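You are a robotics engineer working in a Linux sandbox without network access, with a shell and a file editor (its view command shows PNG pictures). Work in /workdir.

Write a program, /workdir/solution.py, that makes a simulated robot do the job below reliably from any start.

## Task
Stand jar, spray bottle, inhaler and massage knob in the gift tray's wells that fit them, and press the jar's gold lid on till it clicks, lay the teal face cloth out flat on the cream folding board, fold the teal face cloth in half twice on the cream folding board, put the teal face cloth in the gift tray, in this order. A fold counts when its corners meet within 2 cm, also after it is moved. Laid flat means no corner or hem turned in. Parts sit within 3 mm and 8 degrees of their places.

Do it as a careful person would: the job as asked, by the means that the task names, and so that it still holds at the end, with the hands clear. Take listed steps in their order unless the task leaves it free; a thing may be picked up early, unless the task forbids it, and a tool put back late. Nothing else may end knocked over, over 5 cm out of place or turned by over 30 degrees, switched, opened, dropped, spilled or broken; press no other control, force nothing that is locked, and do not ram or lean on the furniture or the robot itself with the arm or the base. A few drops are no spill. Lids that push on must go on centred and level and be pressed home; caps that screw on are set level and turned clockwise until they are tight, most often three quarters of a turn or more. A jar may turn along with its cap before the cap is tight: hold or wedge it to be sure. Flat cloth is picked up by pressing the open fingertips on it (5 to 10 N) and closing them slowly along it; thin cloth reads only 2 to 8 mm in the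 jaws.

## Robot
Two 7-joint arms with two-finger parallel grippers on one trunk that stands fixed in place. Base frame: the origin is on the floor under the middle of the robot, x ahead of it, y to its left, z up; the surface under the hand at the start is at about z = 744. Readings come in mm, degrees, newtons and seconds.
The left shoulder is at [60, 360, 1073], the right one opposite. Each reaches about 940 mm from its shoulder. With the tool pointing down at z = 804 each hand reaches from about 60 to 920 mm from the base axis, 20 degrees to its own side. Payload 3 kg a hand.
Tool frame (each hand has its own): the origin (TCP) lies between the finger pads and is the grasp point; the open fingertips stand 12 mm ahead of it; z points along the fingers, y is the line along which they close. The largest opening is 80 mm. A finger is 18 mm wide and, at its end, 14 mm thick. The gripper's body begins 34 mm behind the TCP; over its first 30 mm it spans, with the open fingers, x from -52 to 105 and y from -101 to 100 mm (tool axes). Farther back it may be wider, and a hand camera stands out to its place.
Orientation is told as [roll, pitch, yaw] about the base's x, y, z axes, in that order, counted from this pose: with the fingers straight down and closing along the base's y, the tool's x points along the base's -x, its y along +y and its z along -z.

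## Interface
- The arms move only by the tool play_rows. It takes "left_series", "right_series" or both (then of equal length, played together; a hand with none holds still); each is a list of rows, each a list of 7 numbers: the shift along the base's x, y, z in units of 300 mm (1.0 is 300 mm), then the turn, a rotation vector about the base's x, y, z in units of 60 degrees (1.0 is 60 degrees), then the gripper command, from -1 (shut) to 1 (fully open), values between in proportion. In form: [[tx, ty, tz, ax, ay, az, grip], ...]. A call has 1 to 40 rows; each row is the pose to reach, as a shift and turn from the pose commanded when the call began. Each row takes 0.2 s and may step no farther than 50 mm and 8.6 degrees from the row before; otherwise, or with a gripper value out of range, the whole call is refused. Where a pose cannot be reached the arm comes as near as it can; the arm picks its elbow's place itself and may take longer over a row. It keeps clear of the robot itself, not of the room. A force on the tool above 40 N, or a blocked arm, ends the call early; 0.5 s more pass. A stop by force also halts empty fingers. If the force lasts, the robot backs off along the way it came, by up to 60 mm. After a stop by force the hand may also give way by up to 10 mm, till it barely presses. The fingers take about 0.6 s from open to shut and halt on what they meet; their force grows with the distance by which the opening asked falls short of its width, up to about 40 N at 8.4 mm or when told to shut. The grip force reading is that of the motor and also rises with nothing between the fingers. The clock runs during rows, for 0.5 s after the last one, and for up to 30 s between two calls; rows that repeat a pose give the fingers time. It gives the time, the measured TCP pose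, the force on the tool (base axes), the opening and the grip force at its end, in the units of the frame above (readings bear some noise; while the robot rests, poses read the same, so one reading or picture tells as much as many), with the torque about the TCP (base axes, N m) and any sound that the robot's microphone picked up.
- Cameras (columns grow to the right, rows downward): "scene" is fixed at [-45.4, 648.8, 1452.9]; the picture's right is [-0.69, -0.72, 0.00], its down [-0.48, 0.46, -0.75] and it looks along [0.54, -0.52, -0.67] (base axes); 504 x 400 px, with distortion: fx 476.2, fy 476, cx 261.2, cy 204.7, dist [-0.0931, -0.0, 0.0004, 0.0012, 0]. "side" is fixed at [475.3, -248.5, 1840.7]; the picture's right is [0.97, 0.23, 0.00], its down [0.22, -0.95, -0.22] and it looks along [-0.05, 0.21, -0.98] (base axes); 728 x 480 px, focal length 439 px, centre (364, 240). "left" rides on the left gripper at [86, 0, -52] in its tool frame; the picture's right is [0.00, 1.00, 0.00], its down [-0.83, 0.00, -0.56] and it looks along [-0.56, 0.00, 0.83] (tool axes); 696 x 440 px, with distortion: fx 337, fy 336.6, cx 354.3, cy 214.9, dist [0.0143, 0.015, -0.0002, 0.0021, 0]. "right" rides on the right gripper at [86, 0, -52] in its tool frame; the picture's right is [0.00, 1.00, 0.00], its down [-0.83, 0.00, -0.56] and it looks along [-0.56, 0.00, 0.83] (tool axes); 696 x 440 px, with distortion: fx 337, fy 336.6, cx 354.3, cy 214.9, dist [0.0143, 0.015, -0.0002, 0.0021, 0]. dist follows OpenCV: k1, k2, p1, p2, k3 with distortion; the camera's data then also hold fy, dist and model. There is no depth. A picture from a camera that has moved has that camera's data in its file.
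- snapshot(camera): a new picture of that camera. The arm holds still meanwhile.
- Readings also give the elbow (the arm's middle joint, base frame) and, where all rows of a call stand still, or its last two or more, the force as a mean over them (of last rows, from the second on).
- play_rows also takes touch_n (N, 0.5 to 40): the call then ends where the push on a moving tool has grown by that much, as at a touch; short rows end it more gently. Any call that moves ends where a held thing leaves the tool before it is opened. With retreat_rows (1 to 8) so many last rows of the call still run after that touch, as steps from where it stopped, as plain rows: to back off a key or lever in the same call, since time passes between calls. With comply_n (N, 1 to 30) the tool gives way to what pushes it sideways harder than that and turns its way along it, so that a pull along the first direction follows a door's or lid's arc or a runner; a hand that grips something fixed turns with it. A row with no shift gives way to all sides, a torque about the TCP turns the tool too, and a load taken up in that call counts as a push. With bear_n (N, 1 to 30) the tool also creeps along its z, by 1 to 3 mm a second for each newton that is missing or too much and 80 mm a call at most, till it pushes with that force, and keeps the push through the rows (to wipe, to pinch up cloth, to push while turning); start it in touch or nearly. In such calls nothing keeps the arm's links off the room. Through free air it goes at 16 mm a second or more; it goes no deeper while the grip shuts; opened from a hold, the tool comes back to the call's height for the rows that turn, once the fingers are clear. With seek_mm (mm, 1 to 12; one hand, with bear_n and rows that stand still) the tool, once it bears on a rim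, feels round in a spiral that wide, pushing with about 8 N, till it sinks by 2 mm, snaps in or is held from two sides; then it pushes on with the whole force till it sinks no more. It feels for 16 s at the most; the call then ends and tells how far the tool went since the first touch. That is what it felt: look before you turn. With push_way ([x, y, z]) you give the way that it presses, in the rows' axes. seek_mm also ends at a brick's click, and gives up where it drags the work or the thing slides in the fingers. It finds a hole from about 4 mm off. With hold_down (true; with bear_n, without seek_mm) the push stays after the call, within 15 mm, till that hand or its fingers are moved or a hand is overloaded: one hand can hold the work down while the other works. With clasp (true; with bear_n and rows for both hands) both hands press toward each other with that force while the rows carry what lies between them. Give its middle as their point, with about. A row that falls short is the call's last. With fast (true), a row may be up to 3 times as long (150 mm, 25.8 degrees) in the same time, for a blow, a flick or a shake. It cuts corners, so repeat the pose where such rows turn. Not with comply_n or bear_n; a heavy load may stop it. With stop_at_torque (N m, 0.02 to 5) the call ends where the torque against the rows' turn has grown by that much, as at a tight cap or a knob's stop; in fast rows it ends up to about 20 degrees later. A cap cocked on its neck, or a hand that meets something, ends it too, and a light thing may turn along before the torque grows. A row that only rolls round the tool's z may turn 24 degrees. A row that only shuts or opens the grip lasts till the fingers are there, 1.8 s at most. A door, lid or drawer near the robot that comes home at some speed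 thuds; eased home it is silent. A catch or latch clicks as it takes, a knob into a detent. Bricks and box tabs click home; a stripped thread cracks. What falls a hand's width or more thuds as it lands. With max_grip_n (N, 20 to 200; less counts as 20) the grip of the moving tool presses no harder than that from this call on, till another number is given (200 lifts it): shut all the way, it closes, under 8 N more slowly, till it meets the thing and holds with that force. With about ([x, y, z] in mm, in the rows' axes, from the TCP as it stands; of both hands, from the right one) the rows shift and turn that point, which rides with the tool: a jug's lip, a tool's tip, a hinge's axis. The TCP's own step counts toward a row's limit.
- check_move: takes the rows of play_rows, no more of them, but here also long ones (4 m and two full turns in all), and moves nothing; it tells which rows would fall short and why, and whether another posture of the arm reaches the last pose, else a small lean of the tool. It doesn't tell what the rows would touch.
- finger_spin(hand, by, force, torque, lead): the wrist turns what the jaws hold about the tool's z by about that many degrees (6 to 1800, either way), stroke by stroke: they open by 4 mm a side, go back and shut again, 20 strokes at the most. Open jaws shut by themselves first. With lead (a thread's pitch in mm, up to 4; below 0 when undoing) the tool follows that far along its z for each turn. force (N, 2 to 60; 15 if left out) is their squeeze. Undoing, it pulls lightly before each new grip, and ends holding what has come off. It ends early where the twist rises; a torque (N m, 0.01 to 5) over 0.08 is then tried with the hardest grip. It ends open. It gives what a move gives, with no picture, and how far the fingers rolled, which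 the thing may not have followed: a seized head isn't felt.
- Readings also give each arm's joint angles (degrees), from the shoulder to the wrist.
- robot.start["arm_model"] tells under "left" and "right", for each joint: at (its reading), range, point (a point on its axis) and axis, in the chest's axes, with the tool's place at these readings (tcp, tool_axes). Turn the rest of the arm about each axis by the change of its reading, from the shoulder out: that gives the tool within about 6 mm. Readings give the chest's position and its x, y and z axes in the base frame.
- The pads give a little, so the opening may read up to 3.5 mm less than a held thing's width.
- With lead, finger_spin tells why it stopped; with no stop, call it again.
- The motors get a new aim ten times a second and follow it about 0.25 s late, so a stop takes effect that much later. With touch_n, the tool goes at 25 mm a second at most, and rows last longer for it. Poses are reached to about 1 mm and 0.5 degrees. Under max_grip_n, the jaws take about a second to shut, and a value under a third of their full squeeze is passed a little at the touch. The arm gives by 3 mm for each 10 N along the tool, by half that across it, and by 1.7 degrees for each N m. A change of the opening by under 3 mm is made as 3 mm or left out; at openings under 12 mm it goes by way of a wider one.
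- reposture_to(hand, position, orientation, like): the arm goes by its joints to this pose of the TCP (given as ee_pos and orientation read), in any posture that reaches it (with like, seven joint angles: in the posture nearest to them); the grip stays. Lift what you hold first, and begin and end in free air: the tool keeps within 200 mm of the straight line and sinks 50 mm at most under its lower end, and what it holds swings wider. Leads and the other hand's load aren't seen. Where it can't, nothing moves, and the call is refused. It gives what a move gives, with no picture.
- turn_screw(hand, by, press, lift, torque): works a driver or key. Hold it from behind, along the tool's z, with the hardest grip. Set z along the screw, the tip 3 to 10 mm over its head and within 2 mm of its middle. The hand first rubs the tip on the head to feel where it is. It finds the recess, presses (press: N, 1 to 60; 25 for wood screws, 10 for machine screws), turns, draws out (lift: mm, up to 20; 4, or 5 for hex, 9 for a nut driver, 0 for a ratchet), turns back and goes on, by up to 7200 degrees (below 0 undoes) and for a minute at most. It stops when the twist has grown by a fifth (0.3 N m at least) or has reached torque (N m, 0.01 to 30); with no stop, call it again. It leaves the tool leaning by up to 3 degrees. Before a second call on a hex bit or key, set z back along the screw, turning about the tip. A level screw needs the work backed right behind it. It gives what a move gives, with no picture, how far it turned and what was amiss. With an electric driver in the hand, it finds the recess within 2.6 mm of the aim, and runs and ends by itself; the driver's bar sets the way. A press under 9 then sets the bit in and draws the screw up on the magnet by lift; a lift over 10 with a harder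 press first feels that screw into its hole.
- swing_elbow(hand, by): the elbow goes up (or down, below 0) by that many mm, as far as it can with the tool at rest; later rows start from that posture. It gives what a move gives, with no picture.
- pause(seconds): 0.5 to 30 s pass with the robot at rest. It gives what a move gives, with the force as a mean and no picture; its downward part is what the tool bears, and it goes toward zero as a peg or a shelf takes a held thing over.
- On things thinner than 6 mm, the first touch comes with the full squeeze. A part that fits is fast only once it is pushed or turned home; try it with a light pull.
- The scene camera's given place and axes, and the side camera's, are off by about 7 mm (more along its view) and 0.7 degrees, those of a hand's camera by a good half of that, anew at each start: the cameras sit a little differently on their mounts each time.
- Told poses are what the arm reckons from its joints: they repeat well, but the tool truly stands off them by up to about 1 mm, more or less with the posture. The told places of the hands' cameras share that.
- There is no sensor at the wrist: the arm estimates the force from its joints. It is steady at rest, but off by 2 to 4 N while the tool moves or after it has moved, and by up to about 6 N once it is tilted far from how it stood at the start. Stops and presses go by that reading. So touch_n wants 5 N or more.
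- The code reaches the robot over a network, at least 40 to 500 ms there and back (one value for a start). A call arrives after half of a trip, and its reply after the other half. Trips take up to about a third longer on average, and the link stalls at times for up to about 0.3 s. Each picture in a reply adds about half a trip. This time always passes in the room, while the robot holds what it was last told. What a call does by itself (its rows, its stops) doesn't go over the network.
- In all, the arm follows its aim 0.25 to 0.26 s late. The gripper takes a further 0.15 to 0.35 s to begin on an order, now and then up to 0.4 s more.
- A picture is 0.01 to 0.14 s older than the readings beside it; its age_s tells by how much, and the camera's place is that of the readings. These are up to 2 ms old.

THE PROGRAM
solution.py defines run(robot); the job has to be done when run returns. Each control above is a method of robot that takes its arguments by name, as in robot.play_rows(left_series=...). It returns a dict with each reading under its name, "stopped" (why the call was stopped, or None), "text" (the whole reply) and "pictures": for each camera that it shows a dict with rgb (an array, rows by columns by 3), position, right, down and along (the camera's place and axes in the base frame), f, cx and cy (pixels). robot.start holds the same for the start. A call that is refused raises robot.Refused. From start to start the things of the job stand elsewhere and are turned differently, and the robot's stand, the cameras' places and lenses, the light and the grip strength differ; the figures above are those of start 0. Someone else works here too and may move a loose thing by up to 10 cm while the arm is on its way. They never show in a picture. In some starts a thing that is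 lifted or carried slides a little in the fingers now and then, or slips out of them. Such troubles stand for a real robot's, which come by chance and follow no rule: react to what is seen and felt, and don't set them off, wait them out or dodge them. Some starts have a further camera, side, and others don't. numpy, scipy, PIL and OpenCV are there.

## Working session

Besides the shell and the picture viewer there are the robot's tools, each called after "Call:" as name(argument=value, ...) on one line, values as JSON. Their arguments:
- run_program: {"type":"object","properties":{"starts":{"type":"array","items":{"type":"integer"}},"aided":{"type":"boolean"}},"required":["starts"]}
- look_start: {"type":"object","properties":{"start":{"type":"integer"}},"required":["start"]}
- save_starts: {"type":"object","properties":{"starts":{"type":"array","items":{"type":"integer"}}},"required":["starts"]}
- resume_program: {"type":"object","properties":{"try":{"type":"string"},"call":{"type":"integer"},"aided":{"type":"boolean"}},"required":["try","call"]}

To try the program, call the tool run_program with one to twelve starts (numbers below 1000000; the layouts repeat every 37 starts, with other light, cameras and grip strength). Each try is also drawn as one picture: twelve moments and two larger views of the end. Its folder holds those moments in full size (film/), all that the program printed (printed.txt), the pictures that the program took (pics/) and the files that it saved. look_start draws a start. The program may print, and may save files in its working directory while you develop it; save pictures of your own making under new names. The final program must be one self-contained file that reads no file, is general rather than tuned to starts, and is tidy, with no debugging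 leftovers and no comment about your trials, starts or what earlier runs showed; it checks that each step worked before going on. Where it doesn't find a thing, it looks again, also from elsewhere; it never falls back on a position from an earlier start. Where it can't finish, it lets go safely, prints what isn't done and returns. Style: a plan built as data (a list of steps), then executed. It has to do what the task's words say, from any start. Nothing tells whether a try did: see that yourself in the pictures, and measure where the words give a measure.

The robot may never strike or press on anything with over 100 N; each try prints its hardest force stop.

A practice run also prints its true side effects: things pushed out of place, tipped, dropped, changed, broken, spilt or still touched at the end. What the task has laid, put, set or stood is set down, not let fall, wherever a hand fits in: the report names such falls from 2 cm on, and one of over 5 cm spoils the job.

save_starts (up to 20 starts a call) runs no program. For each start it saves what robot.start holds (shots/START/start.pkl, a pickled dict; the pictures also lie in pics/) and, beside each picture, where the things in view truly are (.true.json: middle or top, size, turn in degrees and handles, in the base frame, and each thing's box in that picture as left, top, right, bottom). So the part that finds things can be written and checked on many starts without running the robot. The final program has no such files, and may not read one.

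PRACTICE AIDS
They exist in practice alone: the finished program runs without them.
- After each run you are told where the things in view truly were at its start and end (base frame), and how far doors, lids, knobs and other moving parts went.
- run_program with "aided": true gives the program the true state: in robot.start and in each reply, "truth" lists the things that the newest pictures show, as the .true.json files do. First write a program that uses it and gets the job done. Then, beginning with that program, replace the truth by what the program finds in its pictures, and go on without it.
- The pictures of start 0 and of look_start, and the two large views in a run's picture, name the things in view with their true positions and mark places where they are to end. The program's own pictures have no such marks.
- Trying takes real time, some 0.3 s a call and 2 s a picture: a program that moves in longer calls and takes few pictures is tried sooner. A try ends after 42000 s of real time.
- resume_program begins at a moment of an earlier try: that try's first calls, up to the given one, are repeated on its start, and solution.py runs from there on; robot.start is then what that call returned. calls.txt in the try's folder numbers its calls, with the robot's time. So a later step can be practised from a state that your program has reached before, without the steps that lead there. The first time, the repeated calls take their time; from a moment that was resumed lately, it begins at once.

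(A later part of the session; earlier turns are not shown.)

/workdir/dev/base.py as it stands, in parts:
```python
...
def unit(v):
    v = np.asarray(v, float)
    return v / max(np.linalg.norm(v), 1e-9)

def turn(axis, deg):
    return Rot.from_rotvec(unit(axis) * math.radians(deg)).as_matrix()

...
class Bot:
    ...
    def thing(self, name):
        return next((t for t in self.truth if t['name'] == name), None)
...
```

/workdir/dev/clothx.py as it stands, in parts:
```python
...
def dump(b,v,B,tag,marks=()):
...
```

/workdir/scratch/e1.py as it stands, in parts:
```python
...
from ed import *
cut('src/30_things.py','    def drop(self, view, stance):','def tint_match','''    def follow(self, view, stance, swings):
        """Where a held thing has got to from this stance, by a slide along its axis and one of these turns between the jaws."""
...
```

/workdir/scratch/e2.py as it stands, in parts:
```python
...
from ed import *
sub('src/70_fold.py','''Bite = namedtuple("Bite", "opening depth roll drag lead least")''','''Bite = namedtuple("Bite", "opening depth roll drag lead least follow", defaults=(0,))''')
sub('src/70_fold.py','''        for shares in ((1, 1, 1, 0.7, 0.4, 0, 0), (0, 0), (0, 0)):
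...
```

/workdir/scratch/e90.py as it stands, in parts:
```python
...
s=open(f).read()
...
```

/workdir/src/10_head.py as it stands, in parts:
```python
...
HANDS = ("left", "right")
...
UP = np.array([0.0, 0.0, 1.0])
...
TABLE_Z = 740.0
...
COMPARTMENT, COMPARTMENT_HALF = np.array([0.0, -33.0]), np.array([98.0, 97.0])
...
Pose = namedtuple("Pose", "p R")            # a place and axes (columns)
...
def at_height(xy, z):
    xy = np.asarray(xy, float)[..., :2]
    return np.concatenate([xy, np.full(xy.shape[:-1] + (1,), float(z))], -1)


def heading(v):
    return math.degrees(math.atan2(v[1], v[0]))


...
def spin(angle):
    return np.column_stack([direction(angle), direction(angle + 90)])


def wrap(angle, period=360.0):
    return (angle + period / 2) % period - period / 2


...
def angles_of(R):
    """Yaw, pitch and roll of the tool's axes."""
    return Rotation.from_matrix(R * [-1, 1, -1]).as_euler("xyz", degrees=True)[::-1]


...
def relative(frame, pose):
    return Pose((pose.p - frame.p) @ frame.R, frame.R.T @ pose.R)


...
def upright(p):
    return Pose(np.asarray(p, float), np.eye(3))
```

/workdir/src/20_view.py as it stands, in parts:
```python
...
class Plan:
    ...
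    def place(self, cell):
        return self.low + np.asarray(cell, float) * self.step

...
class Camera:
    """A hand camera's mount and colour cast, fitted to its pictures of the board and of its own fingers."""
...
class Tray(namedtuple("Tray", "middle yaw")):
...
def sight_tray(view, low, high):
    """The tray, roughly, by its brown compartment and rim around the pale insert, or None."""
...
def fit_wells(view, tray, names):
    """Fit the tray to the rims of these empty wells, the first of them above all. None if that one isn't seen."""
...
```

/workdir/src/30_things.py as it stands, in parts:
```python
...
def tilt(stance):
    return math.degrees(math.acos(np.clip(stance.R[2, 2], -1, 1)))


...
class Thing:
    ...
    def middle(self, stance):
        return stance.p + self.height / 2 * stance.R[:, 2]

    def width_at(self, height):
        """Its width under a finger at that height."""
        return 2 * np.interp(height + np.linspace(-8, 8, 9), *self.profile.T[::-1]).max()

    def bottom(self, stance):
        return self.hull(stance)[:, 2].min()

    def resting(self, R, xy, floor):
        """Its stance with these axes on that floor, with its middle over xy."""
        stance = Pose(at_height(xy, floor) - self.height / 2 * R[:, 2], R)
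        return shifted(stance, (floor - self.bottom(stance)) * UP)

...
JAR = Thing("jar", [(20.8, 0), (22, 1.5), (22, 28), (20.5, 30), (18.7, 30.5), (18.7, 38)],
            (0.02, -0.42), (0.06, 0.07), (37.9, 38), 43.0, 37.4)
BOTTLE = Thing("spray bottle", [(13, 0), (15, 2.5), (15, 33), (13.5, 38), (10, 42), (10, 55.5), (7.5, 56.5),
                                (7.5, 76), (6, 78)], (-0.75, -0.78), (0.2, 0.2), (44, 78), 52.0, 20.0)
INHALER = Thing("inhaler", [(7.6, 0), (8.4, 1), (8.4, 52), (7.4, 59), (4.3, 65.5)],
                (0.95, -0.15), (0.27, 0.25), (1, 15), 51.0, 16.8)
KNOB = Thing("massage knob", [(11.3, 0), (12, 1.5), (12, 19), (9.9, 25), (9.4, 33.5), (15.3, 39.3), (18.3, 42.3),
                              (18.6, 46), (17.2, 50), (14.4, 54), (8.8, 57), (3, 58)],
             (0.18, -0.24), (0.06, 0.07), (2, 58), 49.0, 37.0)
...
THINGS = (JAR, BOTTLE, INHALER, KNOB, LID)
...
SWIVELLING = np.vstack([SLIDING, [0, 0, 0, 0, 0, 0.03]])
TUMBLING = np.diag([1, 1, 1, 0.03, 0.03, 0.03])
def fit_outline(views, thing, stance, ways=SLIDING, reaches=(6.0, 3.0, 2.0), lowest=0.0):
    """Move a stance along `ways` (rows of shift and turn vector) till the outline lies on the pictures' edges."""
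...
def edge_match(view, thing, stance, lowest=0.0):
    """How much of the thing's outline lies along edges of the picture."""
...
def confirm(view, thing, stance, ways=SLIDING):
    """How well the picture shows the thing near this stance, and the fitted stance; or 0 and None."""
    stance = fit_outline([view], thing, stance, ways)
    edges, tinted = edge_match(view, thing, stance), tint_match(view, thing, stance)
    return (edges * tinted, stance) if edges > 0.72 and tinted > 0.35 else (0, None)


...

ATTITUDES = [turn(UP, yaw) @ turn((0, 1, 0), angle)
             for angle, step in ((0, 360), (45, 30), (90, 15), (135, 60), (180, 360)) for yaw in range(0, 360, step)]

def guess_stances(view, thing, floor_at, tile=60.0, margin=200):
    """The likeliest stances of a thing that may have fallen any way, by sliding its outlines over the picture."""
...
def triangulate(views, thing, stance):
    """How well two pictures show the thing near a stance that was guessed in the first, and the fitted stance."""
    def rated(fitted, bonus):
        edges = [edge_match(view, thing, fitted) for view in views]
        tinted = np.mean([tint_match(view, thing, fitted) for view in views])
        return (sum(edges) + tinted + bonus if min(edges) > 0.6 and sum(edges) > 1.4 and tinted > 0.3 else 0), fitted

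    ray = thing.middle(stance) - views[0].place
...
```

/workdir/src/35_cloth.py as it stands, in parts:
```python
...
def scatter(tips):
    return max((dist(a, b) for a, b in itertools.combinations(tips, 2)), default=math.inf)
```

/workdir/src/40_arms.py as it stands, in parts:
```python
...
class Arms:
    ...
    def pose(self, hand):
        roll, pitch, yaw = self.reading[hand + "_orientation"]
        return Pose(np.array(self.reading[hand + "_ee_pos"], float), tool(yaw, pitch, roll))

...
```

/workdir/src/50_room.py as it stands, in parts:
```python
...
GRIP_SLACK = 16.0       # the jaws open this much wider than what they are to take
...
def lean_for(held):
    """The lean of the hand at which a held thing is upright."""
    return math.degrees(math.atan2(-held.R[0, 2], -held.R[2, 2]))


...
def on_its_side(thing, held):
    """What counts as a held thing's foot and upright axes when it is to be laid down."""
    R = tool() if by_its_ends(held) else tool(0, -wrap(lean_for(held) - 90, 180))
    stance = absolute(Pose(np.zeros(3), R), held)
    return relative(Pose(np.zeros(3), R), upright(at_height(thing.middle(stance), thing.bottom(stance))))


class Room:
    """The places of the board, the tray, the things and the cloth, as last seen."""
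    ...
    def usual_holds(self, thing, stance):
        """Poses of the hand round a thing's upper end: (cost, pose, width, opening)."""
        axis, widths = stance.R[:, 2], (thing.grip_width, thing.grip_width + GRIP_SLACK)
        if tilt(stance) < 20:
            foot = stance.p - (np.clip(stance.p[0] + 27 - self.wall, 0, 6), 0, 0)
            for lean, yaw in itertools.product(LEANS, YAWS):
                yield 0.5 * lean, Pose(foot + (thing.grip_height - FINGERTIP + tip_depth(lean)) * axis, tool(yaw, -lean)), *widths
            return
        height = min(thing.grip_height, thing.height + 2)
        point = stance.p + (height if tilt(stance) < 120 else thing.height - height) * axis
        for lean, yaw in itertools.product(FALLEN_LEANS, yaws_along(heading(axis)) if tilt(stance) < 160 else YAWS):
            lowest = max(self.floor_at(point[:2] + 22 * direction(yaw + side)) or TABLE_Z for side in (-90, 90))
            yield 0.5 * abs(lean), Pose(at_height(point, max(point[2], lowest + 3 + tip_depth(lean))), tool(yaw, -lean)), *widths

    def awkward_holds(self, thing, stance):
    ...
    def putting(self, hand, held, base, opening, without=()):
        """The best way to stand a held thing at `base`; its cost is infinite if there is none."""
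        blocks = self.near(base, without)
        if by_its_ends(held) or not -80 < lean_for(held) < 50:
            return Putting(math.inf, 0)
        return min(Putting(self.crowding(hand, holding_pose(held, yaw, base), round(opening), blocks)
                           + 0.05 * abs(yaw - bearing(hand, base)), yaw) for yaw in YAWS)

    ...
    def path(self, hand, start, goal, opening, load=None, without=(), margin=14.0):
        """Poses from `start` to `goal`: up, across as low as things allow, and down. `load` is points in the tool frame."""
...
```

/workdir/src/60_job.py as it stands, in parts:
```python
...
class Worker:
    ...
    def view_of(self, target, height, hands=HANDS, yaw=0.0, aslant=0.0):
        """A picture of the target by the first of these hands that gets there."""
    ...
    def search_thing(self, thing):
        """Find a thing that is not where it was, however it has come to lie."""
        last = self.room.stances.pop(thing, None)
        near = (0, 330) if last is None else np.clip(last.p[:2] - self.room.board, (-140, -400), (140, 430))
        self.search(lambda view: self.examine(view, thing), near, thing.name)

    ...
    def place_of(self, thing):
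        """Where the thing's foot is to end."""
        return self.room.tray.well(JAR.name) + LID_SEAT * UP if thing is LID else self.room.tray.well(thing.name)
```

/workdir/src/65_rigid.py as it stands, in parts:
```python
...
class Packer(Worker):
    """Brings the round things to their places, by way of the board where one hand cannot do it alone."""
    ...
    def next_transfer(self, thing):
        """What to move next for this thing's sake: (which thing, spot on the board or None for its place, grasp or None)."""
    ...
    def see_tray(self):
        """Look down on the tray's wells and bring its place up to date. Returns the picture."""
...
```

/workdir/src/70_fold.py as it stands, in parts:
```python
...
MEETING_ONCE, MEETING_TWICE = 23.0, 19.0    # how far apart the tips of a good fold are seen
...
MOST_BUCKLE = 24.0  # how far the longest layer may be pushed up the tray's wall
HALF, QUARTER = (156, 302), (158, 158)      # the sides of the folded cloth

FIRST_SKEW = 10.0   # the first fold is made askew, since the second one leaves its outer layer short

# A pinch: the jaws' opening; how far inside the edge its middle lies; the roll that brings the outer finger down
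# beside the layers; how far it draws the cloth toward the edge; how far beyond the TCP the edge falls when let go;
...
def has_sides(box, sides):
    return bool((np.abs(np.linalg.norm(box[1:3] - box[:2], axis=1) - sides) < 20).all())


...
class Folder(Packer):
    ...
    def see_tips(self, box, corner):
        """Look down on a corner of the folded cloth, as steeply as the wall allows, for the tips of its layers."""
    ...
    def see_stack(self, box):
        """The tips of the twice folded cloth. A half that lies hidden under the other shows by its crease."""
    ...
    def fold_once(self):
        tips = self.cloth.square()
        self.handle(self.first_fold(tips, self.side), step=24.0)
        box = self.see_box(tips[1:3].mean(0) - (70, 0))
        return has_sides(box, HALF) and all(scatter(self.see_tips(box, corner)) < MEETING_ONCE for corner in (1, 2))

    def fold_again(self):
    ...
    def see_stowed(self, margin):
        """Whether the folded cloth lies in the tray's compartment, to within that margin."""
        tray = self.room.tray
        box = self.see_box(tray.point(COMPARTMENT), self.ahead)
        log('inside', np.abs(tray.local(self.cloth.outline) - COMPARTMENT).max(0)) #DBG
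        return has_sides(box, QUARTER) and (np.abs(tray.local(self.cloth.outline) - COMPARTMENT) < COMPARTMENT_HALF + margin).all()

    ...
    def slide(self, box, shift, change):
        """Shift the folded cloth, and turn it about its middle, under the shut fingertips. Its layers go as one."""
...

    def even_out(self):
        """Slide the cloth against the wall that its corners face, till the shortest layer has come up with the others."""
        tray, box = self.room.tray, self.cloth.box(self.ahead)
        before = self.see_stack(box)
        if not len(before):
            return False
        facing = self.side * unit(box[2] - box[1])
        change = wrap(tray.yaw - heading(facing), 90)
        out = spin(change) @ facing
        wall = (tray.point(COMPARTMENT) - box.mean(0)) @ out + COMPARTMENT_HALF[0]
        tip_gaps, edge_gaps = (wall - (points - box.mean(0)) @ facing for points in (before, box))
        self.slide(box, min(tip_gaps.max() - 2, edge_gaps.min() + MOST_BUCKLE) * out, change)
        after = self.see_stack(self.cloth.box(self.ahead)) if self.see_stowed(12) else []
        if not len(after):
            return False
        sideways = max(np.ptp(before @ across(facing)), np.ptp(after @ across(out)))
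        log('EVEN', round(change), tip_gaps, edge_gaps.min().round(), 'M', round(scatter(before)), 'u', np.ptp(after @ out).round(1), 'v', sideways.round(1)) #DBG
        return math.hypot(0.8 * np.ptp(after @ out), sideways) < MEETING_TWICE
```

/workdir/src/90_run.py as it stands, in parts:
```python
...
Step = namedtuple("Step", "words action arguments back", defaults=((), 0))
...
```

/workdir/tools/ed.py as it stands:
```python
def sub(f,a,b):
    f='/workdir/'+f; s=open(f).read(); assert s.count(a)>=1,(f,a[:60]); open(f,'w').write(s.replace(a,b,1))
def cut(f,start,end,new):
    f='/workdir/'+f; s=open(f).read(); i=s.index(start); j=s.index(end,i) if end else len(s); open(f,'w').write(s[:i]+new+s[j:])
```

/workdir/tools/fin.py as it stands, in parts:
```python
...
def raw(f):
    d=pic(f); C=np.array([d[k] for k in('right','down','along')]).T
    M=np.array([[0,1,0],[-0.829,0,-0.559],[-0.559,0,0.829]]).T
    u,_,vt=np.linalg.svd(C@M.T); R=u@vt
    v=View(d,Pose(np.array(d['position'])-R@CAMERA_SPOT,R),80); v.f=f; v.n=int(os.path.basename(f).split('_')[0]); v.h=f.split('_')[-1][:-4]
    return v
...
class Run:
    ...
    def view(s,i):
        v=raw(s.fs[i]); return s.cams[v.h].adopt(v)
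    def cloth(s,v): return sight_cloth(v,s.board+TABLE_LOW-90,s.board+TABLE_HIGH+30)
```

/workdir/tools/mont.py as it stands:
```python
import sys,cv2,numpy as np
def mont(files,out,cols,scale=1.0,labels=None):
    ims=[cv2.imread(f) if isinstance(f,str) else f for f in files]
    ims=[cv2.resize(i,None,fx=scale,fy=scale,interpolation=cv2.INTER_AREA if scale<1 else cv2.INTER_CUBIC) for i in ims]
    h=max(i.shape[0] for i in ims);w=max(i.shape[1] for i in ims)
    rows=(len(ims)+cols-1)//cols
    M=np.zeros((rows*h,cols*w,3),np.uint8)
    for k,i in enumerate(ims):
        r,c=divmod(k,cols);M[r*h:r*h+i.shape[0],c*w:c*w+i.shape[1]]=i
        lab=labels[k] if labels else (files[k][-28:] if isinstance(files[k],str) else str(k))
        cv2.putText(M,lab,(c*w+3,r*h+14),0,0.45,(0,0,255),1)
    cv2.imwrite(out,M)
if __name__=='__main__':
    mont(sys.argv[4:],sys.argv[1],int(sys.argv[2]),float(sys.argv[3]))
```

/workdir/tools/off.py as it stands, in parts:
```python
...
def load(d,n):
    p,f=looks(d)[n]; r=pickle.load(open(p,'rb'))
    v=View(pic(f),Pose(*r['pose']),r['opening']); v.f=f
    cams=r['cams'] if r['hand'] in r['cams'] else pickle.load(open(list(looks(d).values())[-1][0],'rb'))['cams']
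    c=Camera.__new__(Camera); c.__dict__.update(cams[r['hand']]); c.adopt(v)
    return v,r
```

View /workdir/scratch/a.png

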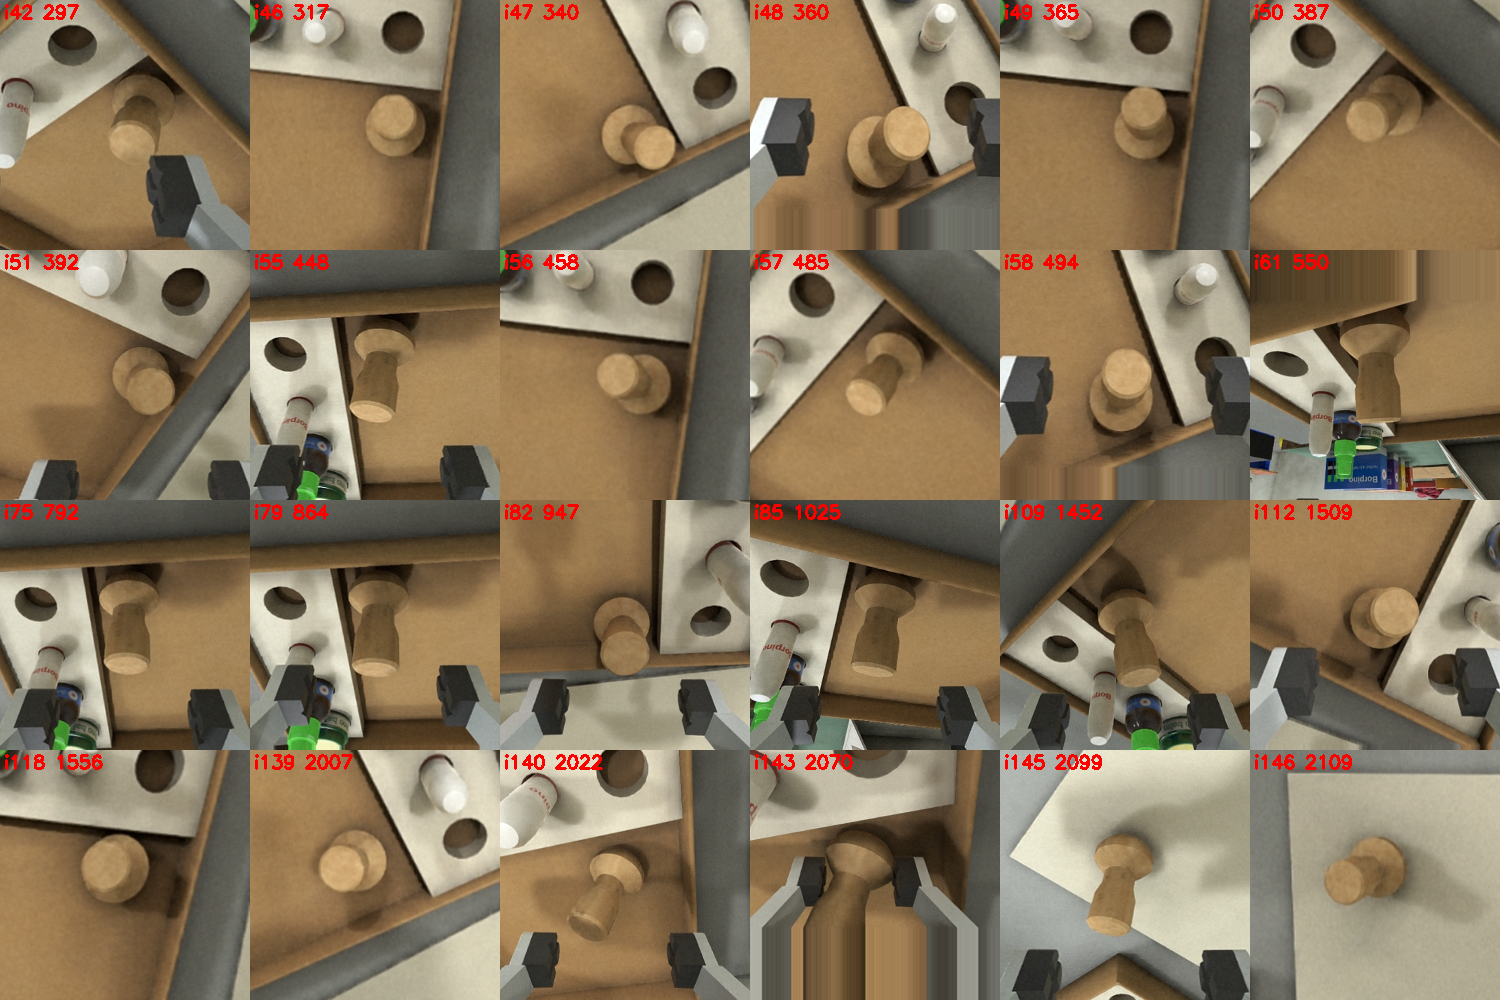

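```bash
cd /workdir; cat > scratch/t125.py <<'EOF'
import sys; sys.path.insert(0,'/workdir/tools')
from fin import *
import time
r=Run('051_start177')
room=Room(r.board)
v=r.view(46); t=sight_tray(v,room.low,room.high); print(t); room.tray=fit_wells(v,t,['massage knob']) or t; print(room.tray)
def sh(s): return 'mid %s tilt %.0f head %.0f'%(KNOB.middle(s).round(),tilt(s),heading(s.R[:,2]))
for a,b,c in ((46,47,48),(49,50,51),(52,53,55),(52,54,55),(56,57,58),(59,60,61),(72,74,75),(76,78,79),(80,81,82),(92,94,95),(138,139,140),(146,147,148)):
    A,B,Cc=r.view(a),r.view(b),r.view(c); t0=time.time()
    g=guess_stances(A,KNOB,room.floor_at); t1=time.time()
    res=[triangulate([A,B],KNOB,x) for x in g]
    sc,st=max(res,key=first)
    s2=confirm(Cc,KNOB,st,SWIVELLING); s3=confirm(Cc,KNOB,st,TUMBLING[[0,1,3,4]])
    print(a,b,len(g),'%.0fs %.0fs'%(t1-t0,time.time()-t1),round(sc,2),sh(st),'|',round(s2[0],2),s2[1] and sh(s2[1]),'|',round(s3[0],2),s3[1] and sh(s3[1]))
EOF
timeout 550 python3 scratch/t125.py
```

```text
Tray(middle=array([ 632.65, -263.68]), yaw=np.float64(84.0))
Tray(middle=array([ 633.35, -260.78]), yaw=np.float64(84.00000084784014))
46 47 5 24s 1s 2.66 mid [ 598. -184.  776.] tilt 168 head 13 | 0 None | 0.93 mid [ 595. -183.  776.] tilt 159 head 2
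49 50 3 27s 1s 2.49 mid [ 596. -183.  773.] tilt 6 head -159 | 0 None | 0 None
52 53 5 23s 1s 0 mid [ 596. -183.  770.] tilt 6 head -168 | 0 None | 0 None
52 54 5 21s 1s 2.68 mid [ 596. -183.  769.] tilt 0 head 0 | 0 None | 0 None
56 57 5 22s 1s 2.4 mid [ 601. -183.  778.] tilt 142 head 65 | 0 None | 0.72 mid [ 600. -182.  778.] tilt 137 head 67
59 60 8 20s 1s 2.41 mid [ 601. -183.  778.] tilt 140 head 66 | 0 None | 0 None
72 74 7 19s 1s 2.83 mid [ 600. -188.  757.] tilt 12 head -142 | 0 None | 0 None
76 78 5 16s 1s 2.49 mid [ 597. -188.  770.] tilt 5 head -119 | 0 None | 0 None
80 81 9 20s 1s 2.58 mid [ 597. -188.  770.] tilt 0 head 0 | 0 None | 0 None
92 94 7 16s 1s 2.75 mid [ 600. -187.  749.] tilt 10 head -133 | 0 None | 0 None
138 139 7 16s 1s 2.62 mid [ 606. -202.  747.] tilt 11 head -129 | 0 None | 0 None
146 147 9 9s 1s 2.95 mid [445. -60. 773.] tilt 157 head 106 | 0.97 mid [445. -59. 773.] tilt 157 head 104 | 0.96 mid [445. -59. 773.] tilt 157 head 104
```

```bash
cd /workdir; cat > scratch/t126.py <<'EOF'
import sys; sys.path.insert(0,'/workdir/tools')
from fin import *
import time
r=Run('051_start177')
room=Room(r.board); room.tray=Tray(np.array([633.35,-260.78]),84.0)
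def sh(s): return 'mid %s tilt %.0f head %.0f'%(KNOB.middle(s).round(),tilt(s),heading(s.R[:,2]))
G={}
p='scratch/g177.pkl'
if os.path.exists(p): G=pickle.load(open(p,'rb'))
def flip(thing,s):
    R=turn((1,0,0),180); return Pose(thing.middle(s)-thing.height/2*R[:,2],R)
for a,b,c in ((46,47,48),(49,50,51),(52,53,55),(52,54,55),(56,57,58),(59,60,61),(72,74,75),(76,78,79),(80,81,82),(92,94,95),(138,139,140),(146,147,148)):
    A,B,Cc=r.view(a),r.view(b),r.view(c)
    if a not in G: G[a]=[tuple(x) for x in guess_stances(A,KNOB,room.floor_at)]; pickle.dump(G,open(p,'wb'))
    g=[Pose(*x) for x in G[a]]
    print(a,b,'guesses',[(round(tilt(x)),round(edge_match(A,KNOB,x),2)) for x in g])
    sc,st=max((triangulate([A,B],KNOB,x) for x in g),key=first); print('   plain',round(sc,2),sh(st))
    for v in (A,B,Cc):
        cands=[]
        for R in [turn(UP,y)@turn((0,1,0),an) for an,step in ((180,360),(160,60),(140,45)) for y in range(0,360,step)]:
            s=KNOB.resting(R,np.array([598,-186.]) if a<130 else KNOB.middle(st)[:2],744)
            s=fit_outline([v],KNOB,s,TUMBLING[[0,1,3,4]],(8.,6.,5.,4.,3.,2.))
            cands.append((edge_match(v,KNOB,s),s))
        e,s=max(cands,key=first); print('     single',round(e,2),sh(s))
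EOF
timeout 550 python3 scratch/t126.py
```

```text
46 47 guesses [(170, 1.0), (8, 0.87), (49, 0.66), (134, 0.63), (43, 0.63)]
   plain 2.66 mid [ 598. -184.  776.] tilt 168 head 13
     single 1.0 mid [ 599. -183.  773.] tilt 169 head 9
     single 0.98 mid [ 595. -183.  773.] tilt 157 head 5
     single 0.96 mid [ 595. -183.  772.] tilt 157 head 2
49 50 guesses [(1, 0.84), (178, 0.78), (50, 0.61)]
   plain 2.49 mid [ 596. -183.  773.] tilt 6 head -159
     single 0.95 mid [ 595. -184.  773.] tilt 156 head 2
     single 0.91 mid [ 595. -184.  773.] tilt 157 head -2
     single 1.0 mid [ 596. -183.  773.] tilt 156 head 2
52 53 guesses [(0, 0.88), (179, 0.79), (139, 0.65), (48, 0.64), (89, 0.63)]
   plain 0 mid [ 596. -183.  770.] tilt 6 head -168
     single 0.93 mid [ 595. -183.  773.] tilt 157 head 2
     single 0.93 mid [ 596. -183.  773.] tilt 157 head -2
     single 0.92 mid [ 601. -190.  772.] tilt 156 head 54
52 54 guesses [(0, 0.88), (179, 0.79), (139, 0.65), (48, 0.64), (89, 0.63)]
   plain 2.68 mid [ 596. -183.  769.] tilt 0 head 0
     single 0.93 mid [ 595. -183.  773.] tilt 157 head 2
     single 0.99 mid [ 595. -183.  772.] tilt 157 head 5
     single 0.92 mid [ 601. -190.  772.] tilt 156 head 54
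56 57 guesses [(137, 0.84), (178, 0.77), (51, 0.7), (38, 0.69), (1, 0.67)]
   plain 2.4 mid [ 601. -183.  778.] tilt 142 head 65
     single 0.96 mid [ 601. -190.  773.] tilt 159 head 51
     single 0.87 mid [ 600. -189.  773.] tilt 158 head 51
     single 0.92 mid [ 600. -189.  773.] tilt 156 head 46
59 60 guesses [(0, 0.85), (132, 0.81), (177, 0.81), (44, 0.79), (47, 0.71), (47, 0.65), (41, 0.63), (40, 0.61)]
   plain 2.41 mid [ 601. -183.  778.] tilt 140 head 66
     single 0.97 mid [ 600. -190.  773.] tilt 158 head 52
     single 0.87 mid [ 601. -189.  773.] tilt 158 head 50
     single 0.95 mid [ 601. -188.  773.] tilt 161 head 75
72 74 guesses [(178, 0.79), (2, 0.78), (135, 0.75), (45, 0.73), (44, 0.72), (86, 0.69), (135, 0.61)]
   plain 2.83 mid [ 600. -188.  757.] tilt 12 head -142
     single 0.96 mid [ 599. -191.  773.] tilt 163 head 69
     single 1.0 mid [ 599. -191.  773.] tilt 162 head 70
     single 0.95 mid [ 600. -190.  773.] tilt 161 head 73
76 78 guesses [(47, 0.74), (1, 0.73), (38, 0.64), (134, 0.6), (176, 0.6)]
   plain 2.49 mid [ 597. -188.  770.] tilt 5 head -119
     single 0.94 mid [ 599. -191.  773.] tilt 163 head 69
     single 1.0 mid [ 599. -191.  773.] tilt 162 head 70
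     single 0.92 mid [ 599. -190.  773.] tilt 162 head 73
80 81 guesses [(46, 0.82), (0, 0.74), (177, 0.72), (52, 0.65), (88, 0.63), (47, 0.63), (132, 0.62), (136, 0.61), (50, 0.6)]
   plain 2.58 mid [ 597. -188.  770.] tilt 0 head 0
     single 0.95 mid [ 599. -191.  773.] tilt 163 head 70
     single 1.0 mid [ 599. -191.  773.] tilt 162 head 71
     single 0.99 mid [ 599. -190.  773.] tilt 161 head 72
92 94 guesses [(48, 0.83), (0, 0.8), (178, 0.76), (87, 0.7), (89, 0.64), (90, 0.61), (134, 0.61)]
   plain 2.75 mid [ 600. -187.  749.] tilt 10 head -133
     single 0.97 mid [ 598. -192.  773.] tilt 163 head 73
     single 1.0 mid [ 598. -192.  773.] tilt 162 head 74
     single 0.87 mid [ 596. -192.  773.] tilt 162 head 75
138 139 guesses [(33, 0.94), (175, 0.72), (41, 0.68), (49, 0.63), (45, 0.63), (87, 0.61), (2, 0.61)]
   plain 2.62 mid [ 606. -202.  747.] tilt 11 head -129
     single 0.95 mid [ 604. -209.  772.] tilt 159 head 86
     single 1.0 mid [ 604. -209.  773.] tilt 158 head 84
     single 0.81 mid [ 605. -209.  772.] tilt 156 head 96
146 147 guesses [(39, 0.97), (40, 0.97), (175, 0.77), (176, 0.77), (147, 0.76), (2, 0.7), (143, 0.7), (144, 0.67), (38, 0.66)]
   plain 2.95 mid [445. -60. 773.] tilt 157 head 106
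     single 1.0 mid [445. -60. 773.] tilt 157 head 105
     single 0.98 mid [445. -60. 772.] tilt 157 head 107
     single 0.99 mid [445. -59. 773.] tilt 157 head 104
```

```bash
cd /workdir; cp -r src scratch/src_bak36; cat tools/ed.py; python3 - <<'EOF'
import sys; sys.path.insert(0,'/workdir/tools')
from ed import *
sub('30_things.py','''ATTITUDES = [turn(UP, yaw) @ turn((0, 1, 0), angle)
             for angle, step in ((0, 360), (45, 30), (90, 15), (135, 60), (180, 360)) for yaw in range(0, 360, step)]''',
'''ATTITUDES = [turn(UP, yaw) @ turn((0, 1, 0), angle)
             for angle, step in ((0, 360), (45, 30), (90, 15), (135, 60), (158, 45), (180, 360)) for yaw in range(0, 360, step)]''')
sub('30_things.py','''        return (sum(edges) + tinted + bonus if min(edges) > 0.6 and sum(edges) > 1.4 and tinted > 0.3 else 0), fitted
''','''        likely = min(edges) > 0.6 and sum(edges) > 1.4 and tinted > 0.3 and thing.bottom(fitted) > TABLE_Z - 8
        return likely * (sum(edges) + tinted + bonus), fitted
''')
sub('50_room.py','''        height = min(thing.grip_height, thing.height + 2)
        point = stance.p + (height if tilt(stance) < 120 else thing.height - height) * axis
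''','''        height = min(thing.grip_height, thing.height + 2)
        if tilt(stance) > 120:
            height = thing.height - height
            widths = thing.width_at(height) + np.array([0, GRIP_SLACK])
        point = stance.p + height * axis
''')
EOF
timeout 550 python3 scratch/t125.py
```

```text
def sub(f,a,b):
    f='/workdir/'+f; s=open(f).read(); assert s.count(a)>=1,(f,a[:60]); open(f,'w').write(s.replace(a,b,1))
def cut(f,start,end,new):
    f='/workdir/'+f; s=open(f).read(); i=s.index(start); j=s.index(end,i) if end else len(s); open(f,'w').write(s[:i]+new+s[j:])
Tray(middle=array([ 632.65, -263.68]), yaw=np.float64(84.0))
Tray(middle=array([ 633.35, -260.78]), yaw=np.float64(84.00000084784014))
46 47 5 16s 1s 2.66 mid [ 598. -184.  776.] tilt 168 head 13 | 0 None | 0.93 mid [ 595. -183.  776.] tilt 159 head 2
49 50 3 16s 1s 2.49 mid [ 596. -183.  773.] tilt 6 head -159 | 0 None | 0 None
52 53 5 16s 1s 0 mid [ 596. -183.  770.] tilt 6 head -168 | 0 None | 0 None
52 54 5 17s 1s 2.68 mid [ 596. -183.  769.] tilt 0 head 0 | 0 None | 0 None
56 57 5 24s 1s 2.4 mid [ 601. -183.  778.] tilt 142 head 65 | 0 None | 0.72 mid [ 600. -182.  778.] tilt 137 head 67
59 60 8 19s 2s 2.41 mid [ 601. -183.  778.] tilt 140 head 66 | 0 None | 0 None
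72 74 7 28s 2s 2.83 mid [ 600. -188.  757.] tilt 12 head -142 | 0 None | 0 None
76 78 5 23s 1s 2.49 mid [ 597. -188.  770.] tilt 5 head -119 | 0 None | 0 None
80 81 9 23s 2s 2.58 mid [ 597. -188.  770.] tilt 0 head 0 | 0 None | 0 None
92 94 7 21s 1s 2.75 mid [ 600. -187.  749.] tilt 10 head -133 | 0 None | 0 None
138 139 7 20s 1s 2.62 mid [ 606. -202.  747.] tilt 11 head -129 | 0 None | 0 None
146 147 9 13s 2s 2.95 mid [445. -60. 773.] tilt 157 head 106 | 0.97 mid [445. -59. 773.] tilt 157 head 104 | 0.96 mid [445. -59. 773.] tilt 157 head 104Traceback (most recent call last):
  File "<stdin>", line 3, in <module>
  File "/workdir/tools/ed.py", line 2, in sub
    f='/workdir/'+f; s=open(f).read(); assert s.count(a)>=1,(f,a[:60]); open(f,'w').write(s.replace(a,b,1))
                       ~~~~^^^
FileNotFoundError: [Errno 2] No such file or directory: '/workdir/30_things.py'
```

```bash
cd /workdir; python3 - <<'EOF'
import sys; sys.path.insert(0,'/workdir/tools')
from ed import *
sub('src/30_things.py','''(135, 60), (180, 360)) for''','''(135, 60), (158, 45), (180, 360)) for''')
sub('src/30_things.py','''        return (sum(edges) + tinted + bonus if min(edges) > 0.6 and sum(edges) > 1.4 and tinted > 0.3 else 0), fitted
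''','''        likely = min(edges) > 0.6 and sum(edges) > 1.4 and tinted > 0.3 and thing.bottom(fitted) > TABLE_Z - 8
        return likely * (sum(edges) + tinted + bonus), fitted
''')
sub('src/50_room.py','''        height = min(thing.grip_height, thing.height + 2)
        point = stance.p + (height if tilt(stance) < 120 else thing.height - height) * axis
''','''        height = min(thing.grip_height, thing.height + 2)
        if tilt(stance) > 120:
            height = thing.height - height
            widths = thing.width_at(height) + np.array([0, GRIP_SLACK])
        point = stance.p + height * axis
''')
EOF
timeout 570 python3 scratch/t125.py
```

```text
Tray(middle=array([ 632.65, -263.68]), yaw=np.float64(84.0))
Tray(middle=array([ 633.35, -260.78]), yaw=np.float64(84.00000084784014))
46 47 9 30s 2s 2.97 mid [ 595. -183.  773.] tilt 157 head 4 | 0.93 mid [ 596. -183.  773.] tilt 157 head 2 | 0.94 mid [ 595. -183.  773.] tilt 157 head 2
49 50 4 25s 1s 2.84 mid [ 595. -184.  773.] tilt 156 head 1 | 0.98 mid [ 596. -183.  773.] tilt 156 head 1 | 0.98 mid [ 596. -183.  773.] tilt 156 head 1
52 53 6 25s 2s 2.87 mid [ 595. -183.  773.] tilt 156 head 1 | 0 None | 0 None
52 54 6 21s 1s 2.9 mid [ 595. -183.  774.] tilt 157 head 3 | 0 None | 0 None
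56 57 7 21s 1s 2.79 mid [ 601. -190.  773.] tilt 158 head 51 | 0.97 mid [ 601. -189.  773.] tilt 158 head 51 | 0.95 mid [ 600. -189.  773.] tilt 157 head 48
59 60 10 21s 2s 2.8 mid [ 601. -190.  772.] tilt 158 head 52 | 0.59 mid [ 600. -190.  772.] tilt 158 head 73 | 0.61 mid [ 600. -190.  772.] tilt 155 head 74
72 74 8 21s 1s 2.96 mid [ 599. -191.  773.] tilt 162 head 70 | 0.7 mid [ 600. -190.  773.] tilt 162 head 73 | 0.71 mid [ 600. -190.  773.] tilt 161 head 73
76 78 7 23s 1s 2.95 mid [ 599. -190.  773.] tilt 162 head 70 | 0.7 mid [ 599. -190.  773.] tilt 162 head 72 | 0.73 mid [ 599. -190.  773.] tilt 161 head 73
80 81 10 25s 2s 2.94 mid [ 599. -191.  773.] tilt 162 head 71 | 0.87 mid [ 599. -190.  773.] tilt 162 head 72 | 0.87 mid [ 599. -190.  773.] tilt 161 head 72
92 94 9 32s 2s 2.97 mid [ 598. -192.  773.] tilt 162 head 73 | 0.86 mid [ 596. -192.  773.] tilt 162 head 72 | 0.85 mid [ 597. -192.  773.] tilt 162 head 69
138 139 11 32s 3s 2.91 mid [ 604. -209.  772.] tilt 158 head 85 | 0.77 mid [ 605. -209.  772.] tilt 158 head 89 | 0.79 mid [ 605. -209.  772.] tilt 157 head 92
146 147 12 18s 2s 2.95 mid [445. -60. 773.] tilt 157 head 106 | 0.98 mid [445. -59. 773.] tilt 157 head 104 | 0.98 mid [445. -59. 773.] tilt 157 head 104
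```

```bash
cd /workdir; cat tools/off.py; cat > scratch/t127.py <<'EOF'
import sys; sys.path.insert(0,'/workdir/tools')
from off import *
import time
board=np.array([572.65,75.32])
w=Packer.__new__(Packer); w.room=room=Room(board); room.tray=Tray(np.array([633.35,-260.78]),84.0); w.placed={JAR,BOTTLE,INHALER}; w.load=None
for t in w.placed: room.stances[t]=upright(w.place_of(t))
for xy,floor,tl,hd in [((595,-183),744,157,2),((601,-190),744,158,51),((599,-191),744,162,70),((640,-270),744,157,180)]+[((445,-60),744,157,h) for h in (0,105,180,-60)]+[((700,380),740,157,h) for h in (0,90,180)]:
    room.stances[KNOB]=KNOB.resting(turn(UP,hd)@turn((0,1,0),tl),np.array(xy,float),floor)
    t0=time.time(); th,spot,g=w.next_transfer(KNOB)
    if g is None: print(xy,tl,hd,'None'); continue
    held=relative(g.pose,room.stances[KNOB]); rest=on_its_side(KNOB,held)
    print(xy,tl,hd,'spot',spot,g.hand,'cost %.0f'%g.cost,g.pose.p.round(),angles_of(g.pose.R).round(),'w',round(g.width),'held lean %.0f rest lean %.0f'%(lean_for(held),lean_for(rest)),room.putting(g.hand,rest,spot,g.opening,(KNOB,)),'%.0fs'%(time.time()-t0))
EOF
timeout 500 python3 scratch/t127.py; grep -l "^examine" runs/*/log.txt | wc -l
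```

```text
import sys,json,glob,os,time,re,pickle
sys.path.insert(0,'/workdir/tools')
from mont import mont
import numpy as np, cv2
np.set_printoptions(precision=2,suppress=True,linewidth=200)
import types,builtins
builtins.log=lambda *a:None
sol=types.ModuleType('sol'); sys.modules['sol']=sol
for f in sorted(glob.glob('/workdir/src/*.py')):
    exec(compile(open(f).read(),f,'exec'),sol.__dict__)
globals().update({k:v for k,v in sol.__dict__.items() if not k.startswith('__')})
def pic(f):
    d=json.load(open(f[:-4]+'.json')); d['rgb']=cv2.cvtColor(cv2.imread(f),cv2.COLOR_BGR2RGB); return d
def run8(d):
    m=json.load(open(d+'/meta.json')); fs=[f for f in sorted(glob.glob(d+'/pics/*.png')) if not os.path.basename(f).startswith('000')]
    out=[]
    for f,(c,tag,p,R) in zip(fs,m['tags']):
        v=View(pic(f),Pose(np.array(p),np.array(R)),80); v.f=f
        out.append((c,tag,v))
    return out,m['T']
def bgr(i): return cv2.cvtColor(i,cv2.COLOR_RGB2BGR)
def cal8(d):
    vs,T=run8(d)
    b=find_board([v for c,tag,v in vs if tag=='survey'])
    Bs={}
    for h in HANDS:
        cam=Camera([v for c,tag,v in vs if c==h and tag in('survey','cal')],b); assert cam.fits
        Bs[h]=cam.board
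        for c,tag,v in vs:
            if c==h: cam.adopt(v)
    return vs,T,Bs
NAMES=dict(zip(['green balm jar','sealed spray bottle','white inhaler stick','wooden massage knob','gold lid'],THINGS))
def truth(n):
    T={}
    for f in glob.glob(f'/workdir/shots/{n}/**/*.true.json',recursive=True):
        d=json.load(open(f)); d=d if isinstance(d,list) else d.get('things',d)
        for t in d: T[t['name']]=t
    return T
def room_of(n):
    T=truth(n); B=np.array(T['cream folding board']['top'][:2]); r=Room(B); t=T['brown gift tray']; r.tray=Tray(np.array(t['centre'][:2]),t['yaw'])
    for k,th in NAMES.items(): r.stances[th]=upright([*T[k]['centre'][:2],740])
    return r
def looks(d):
    """{debug call number: (View, record)} of a run."""
    ps=sorted(glob.glob(d+'/v*.pkl'),key=lambda f:int(os.path.basename(f)[1:-4])); fs=sorted([f for f in glob.glob(d+'/pics/*.png') if not os.path.basename(f).startswith('000') and ('left' in f[-9:] or 'right' in f[-10:])],key=lambda f:int(os.path.basename(f).split('_')[0]))
    import re
    ns=[int(n) for n in re.findall(r'^#(\d+) look',open(d+'/log.txt').read(),re.M)]
    if len(ns)>len(ps) and len(ns)<=len(fs): return {n:(f'{d}/v{n:03d}.pkl',f) for n,f in zip(ns,fs)}
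    return {int(os.path.basename(p)[1:-4]):(p,f) for p,f in zip(ps,fs[len(fs)-len(ps):])}
def load(d,n):
    p,f=looks(d)[n]; r=pickle.load(open(p,'rb'))
    v=View(pic(f),Pose(*r['pose']),r['opening']); v.f=f
    cams=r['cams'] if r['hand'] in r['cams'] else pickle.load(open(list(looks(d).values())[-1][0],'rb'))['cams']
    c=Camera.__new__(Camera); c.__dict__.update(cams[r['hand']]); c.adopt(v)
    return v,r
(595, -183) 157 2 spot [442.65 -44.68 744.  ] right cost 55 [ 587. -183.  792.] [ 2. 50. -0.] w 24 held lean 107 rest lean 17 Putting(cost=71.942798106512, yaw=40) 2s
(601, -190) 158 51 spot [442.65 -44.68 744.  ] right cost 32 [ 596. -196.  792.] [51. 50.  0.] w 24 held lean 108 rest lean 18 Putting(cost=74.11260554059403, yaw=40) 2s
(599, -191) 162 70 spot [442.65 -44.68 744.  ] right cost 32 [ 597. -197.  792.] [80. 58.  0.] w 24 held lean 104 rest lean 14 Putting(cost=71.33009669049638, yaw=40) 17s
(640, -270) 157 180 spot [442.65 -44.68 744.  ] right cost 88 [ 648. -270.  802.] [ 22. -22.   0.] w 24 held lean -137 rest lean -47 Putting(cost=25.62709376080887, yaw=40) 9s
(445, -60) 157 0 spot [442.65 -44.68 744.  ] right cost 31 [437. -60. 792.] [ 0. 58.  0.] w 24 held lean 99 rest lean 9 Putting(cost=52.93043085797684, yaw=40) 3s
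(445, -60) 157 105 spot [442.65 -44.68 744.  ] right cost 32 [447. -68. 792.] [105.  58.  -0.] w 24 held lean 99 rest lean 9 Putting(cost=52.93043085797684, yaw=40) 3s
(445, -60) 157 180 spot [532.65 -44.68 744.  ] left cost 21 [453. -60. 792.] [  0. -38.   0.] w 24 held lean -119 rest lean -29 Putting(cost=92.5570611155354, yaw=-40) 2s
(445, -60) 157 -60 spot [532.65 -44.68 744.  ] left cost 32 [441. -53. 792.] [-60.  58.   0.] w 24 held lean 99 rest lean 9 Putting(cost=52.9334267771565, yaw=-40) 2s
(700, 380) 157 0 None
(700, 380) 157 90 spot [442.65  75.32 744.  ] left cost 129 [700. 376. 789.] [-68. -38.   0.] w 24 held lean -121 rest lean -31 Putting(cost=23.79008727335565, yaw=-40) 8s
(700, 380) 157 180 spot [442.65  75.32 744.  ] left cost 11 [708. 380. 788.] [  0. -22.   0.] w 24 held lean -135 rest lean -45 Putting(cost=95.36109023356073, yaw=-40) 1s
42
```

```bash
cd /workdir; python3 - <<'EOF'
import sys; sys.path.insert(0,'/workdir/tools')
from ed import *
cut('src/70_fold.py','    def even_out(self):',None,'''    def even_out(self):
        """Slide the cloth against the walls that its corners face, till the shortest layers have come up with the others."""
        tray, box = self.room.tray, self.cloth.box(self.ahead)
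        tips = self.see_stack(box)
        if not len(tips):
            return False
        lengthwise, sideways = self.side * unit(box[2] - box[1]), unit(box[1] - box[0])
        change, shift = wrap(tray.yaw - heading(lengthwise), 90), np.zeros(2)
        for facing, tolerance in ((lengthwise, 0), (sideways, 11)):
            out = spin(change) @ facing
            wall = (tray.point(COMPARTMENT) - box.mean(0)) @ out + COMPARTMENT_HALF[0]
            tip_gaps, edge_gaps = (wall - (points - box.mean(0)) @ facing for points in (tips, box))
            log('gaps', tip_gaps, edge_gaps.min()) #DBG
            if np.ptp(tip_gaps) > tolerance:
                shift += min(tip_gaps.max() - 2, edge_gaps.min() + MOST_BUCKLE) * out
        self.slide(box, shift, change)
        return self.see_stowed(12) and scatter(self.see_stack(self.cloth.box(self.ahead))) < MEETING_TWICE
''')
sub('src/70_fold.py','''        return has_sides(box, HALF) and all(scatter(self.see_tips(box, corner)) < MEETING_ONCE for corner in (1, 2))
''','''        return has_sides(box, HALF) and all(scatter([tip * STRICTER_AHEAD for tip in self.see_tips(box, corner)]) < MEETING_ONCE
                                            for corner in (1, 2))
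''')
sub('src/70_fold.py','''FIRST_SKEW = 10.0   # the first fold is made askew, since the second one leaves its outer layer short
''','''FIRST_SKEW = 10.0   # the first fold is made askew, since the second one leaves its outer layer short
STRICTER_AHEAD = (1.5, 1.0)     # so a miss ahead weighs more in it than one to the side
''')
EOF
cat > dev/resume3.py <<'EOF'

# resume a run of the final build: dev/which.json tells which and where
import json as _json
_run_all = run
def run(robot):
    s = robot.start
    if s['clock'] < 1: return _run_all(robot)
    job = min(_json.load(open('/workdir/dev/which.json')), key=lambda j: abs(j['clock'] - s['clock']))
    log('resumed', job, s['clock'])
    global PLAN
    def restore(self):
        for h, c in _pickle.load(open(f"/workdir/scratch/cam_{job['run']}.pkl", 'rb')).items():
            self.arms.cameras[h] = Camera.__new__(Camera); self.arms.cameras[h].__dict__.update(c)
        self.room = Room(np.mean([c.board for c in self.arms.cameras.values()], 0))
        self.room.tray = Tray(np.array(job['tray'][:2]), job['tray'][2])
        self.arms.opening = {h: s[h + '_width'] for h in HANDS}
        self.placed = set(THINGS[:job['placed']])
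        self.room.stances = {t: upright(self.place_of(t)) for t in self.placed}
        self.arms.sounds.append('snap')
        if 'ahead' in job:
            self.ahead, self.side = np.array(job['ahead']), job['side']
            self.see_tray()
            return self.see_stowed(18)
        self.room.stances[KNOB] = upright(self.place_of(KNOB))
        self.search_thing(KNOB)
        return True
    def show(self):
        self.view_of(at_height(self.cloth.middle if self.cloth else self.room.tray.middle, 760), 260, yaw=0, aslant=35)
        return True
    PLAN = [Step('restore', restore, ()), *[PLAN[k]._replace(back=-1) for k in job['steps']], Step('show', show, ())]
    _last['limit'] = s['clock'] + job['limit']
    _run_all(robot)
EOF
cat > scratch/t128.py <<'EOF'
import sys; sys.path.insert(0,'/workdir/tools')
from fin import *
for s in (174,175,176,178,179):
    r=Run(f'051_start{s}'); n=len(r.fs); room=Room(r.board)
    for i in range(6):
        v=r.view(i); t=sight_tray(v,room.low,room.high)
        if t: break
    print(s,'tray',t)
    for i in range(n-9,n):
        v=raw(r.fs[i]); print('  ',i,r.calls[i],r.t[i],v.h[0],v.hand.p.round(),end=';')
    print()
    v=r.view([i for i in range(n-9,n) if raw(r.fs[i]).place[2]>1185][-1]); print('   end tray',sight_tray(v,room.low,room.high))
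EOF
python3 scratch/t128.py
```

```text
174 tray Tray(middle=array([670.36, -52.45]), yaw=np.float64(-88.0))
   105 443 1157.7 l [794. 387. 916.];   106 446 1166.8 r [693. -43. 975.];   107 449 1179.5 l [729. 254. 855.];   108 461 1213.2 r [693. -44. 975.];   109 464 1223.1 l [ 584.  -46. 1126.];   110 466 1227.2 l [701.  24. 902.];   111 474 1243.8 l [ 585.  -45. 1124.];   112 476 1248.0 l [729.  54. 903.];   113 479 1257.9 r [693. -43. 975.];
   end tray None
175 tray Tray(middle=array([596.49, -11.37]), yaw=np.float64(-84.0))
   57 238 574.2 l [718. 434. 917.];   58 241 583.0 r [664.  -5. 962.];   59 244 595.3 l [636. 316. 855.];   60 257 628.3 r [665.  -5. 961.];   61 260 638.7 l [ 586.  -16. 1115.];   62 262 643.2 l [642.  68. 890.];   63 270 658.3 l [ 586.  -17. 1114.];   64 272 661.9 l [642.  92. 892.];   65 275 671.1 r [665.  -4. 961.];
   end tray Tray(middle=array([596.49, -11.37]), yaw=np.float64(-84.0))
176 tray Tray(middle=array([ 590.35, -296.78]), yaw=np.float64(-84.0))
   122 570 1397.1 l [756. 186. 917.];   123 573 1405.0 r [ 693. -286.  951.];   124 575 1415.4 r [690.  58. 855.];   125 586 1438.9 r [ 693. -286.  950.];   126 589 1448.1 l [ 446. -236. 1139.];   127 592 1457.9 r [ 678. -213.  891.];   128 601 1477.3 l [ 445. -236. 1139.];   129 604 1487.1 r [ 675. -193.  891.];   130 606 1489.2 r [ 693. -287.  950.];
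   end tray None
178 tray Tray(middle=array([ 606.68, -293.52]), yaw=np.float64(-96.0))
   64 255 521.9 l [725. 141. 890.];   65 258 530.0 r [ 675. -300.  962.];   66 260 536.3 r [670.  54. 855.];   67 271 559.2 r [ 675. -300.  961.];   68 274 568.4 l [ 461. -237. 1139.];   69 277 578.0 r [ 697. -225.  891.];   70 286 597.1 l [ 461. -236. 1139.];   71 289 606.8 r [ 708. -198.  890.];   72 291 608.7 r [ 675. -301.  962.];
   end tray None
179 tray Tray(middle=array([ 649.21, -298.58]), yaw=np.float64(-88.0))
   64 269 576.6 l [747. 195. 917.];   65 272 584.1 r [ 718. -295.  961.];   66 274 590.7 r [681.  65. 856.];   67 285 614.8 r [ 717. -295.  962.];   68 288 624.2 l [ 392. -298. 1155.];   69 291 634.2 r [ 720. -225.  903.];   70 300 654.1 l [ 392. -298. 1154.];   71 303 664.4 r [ 723. -193.  902.];   72 305 666.4 r [ 718. -295.  962.];
   end tray None
```

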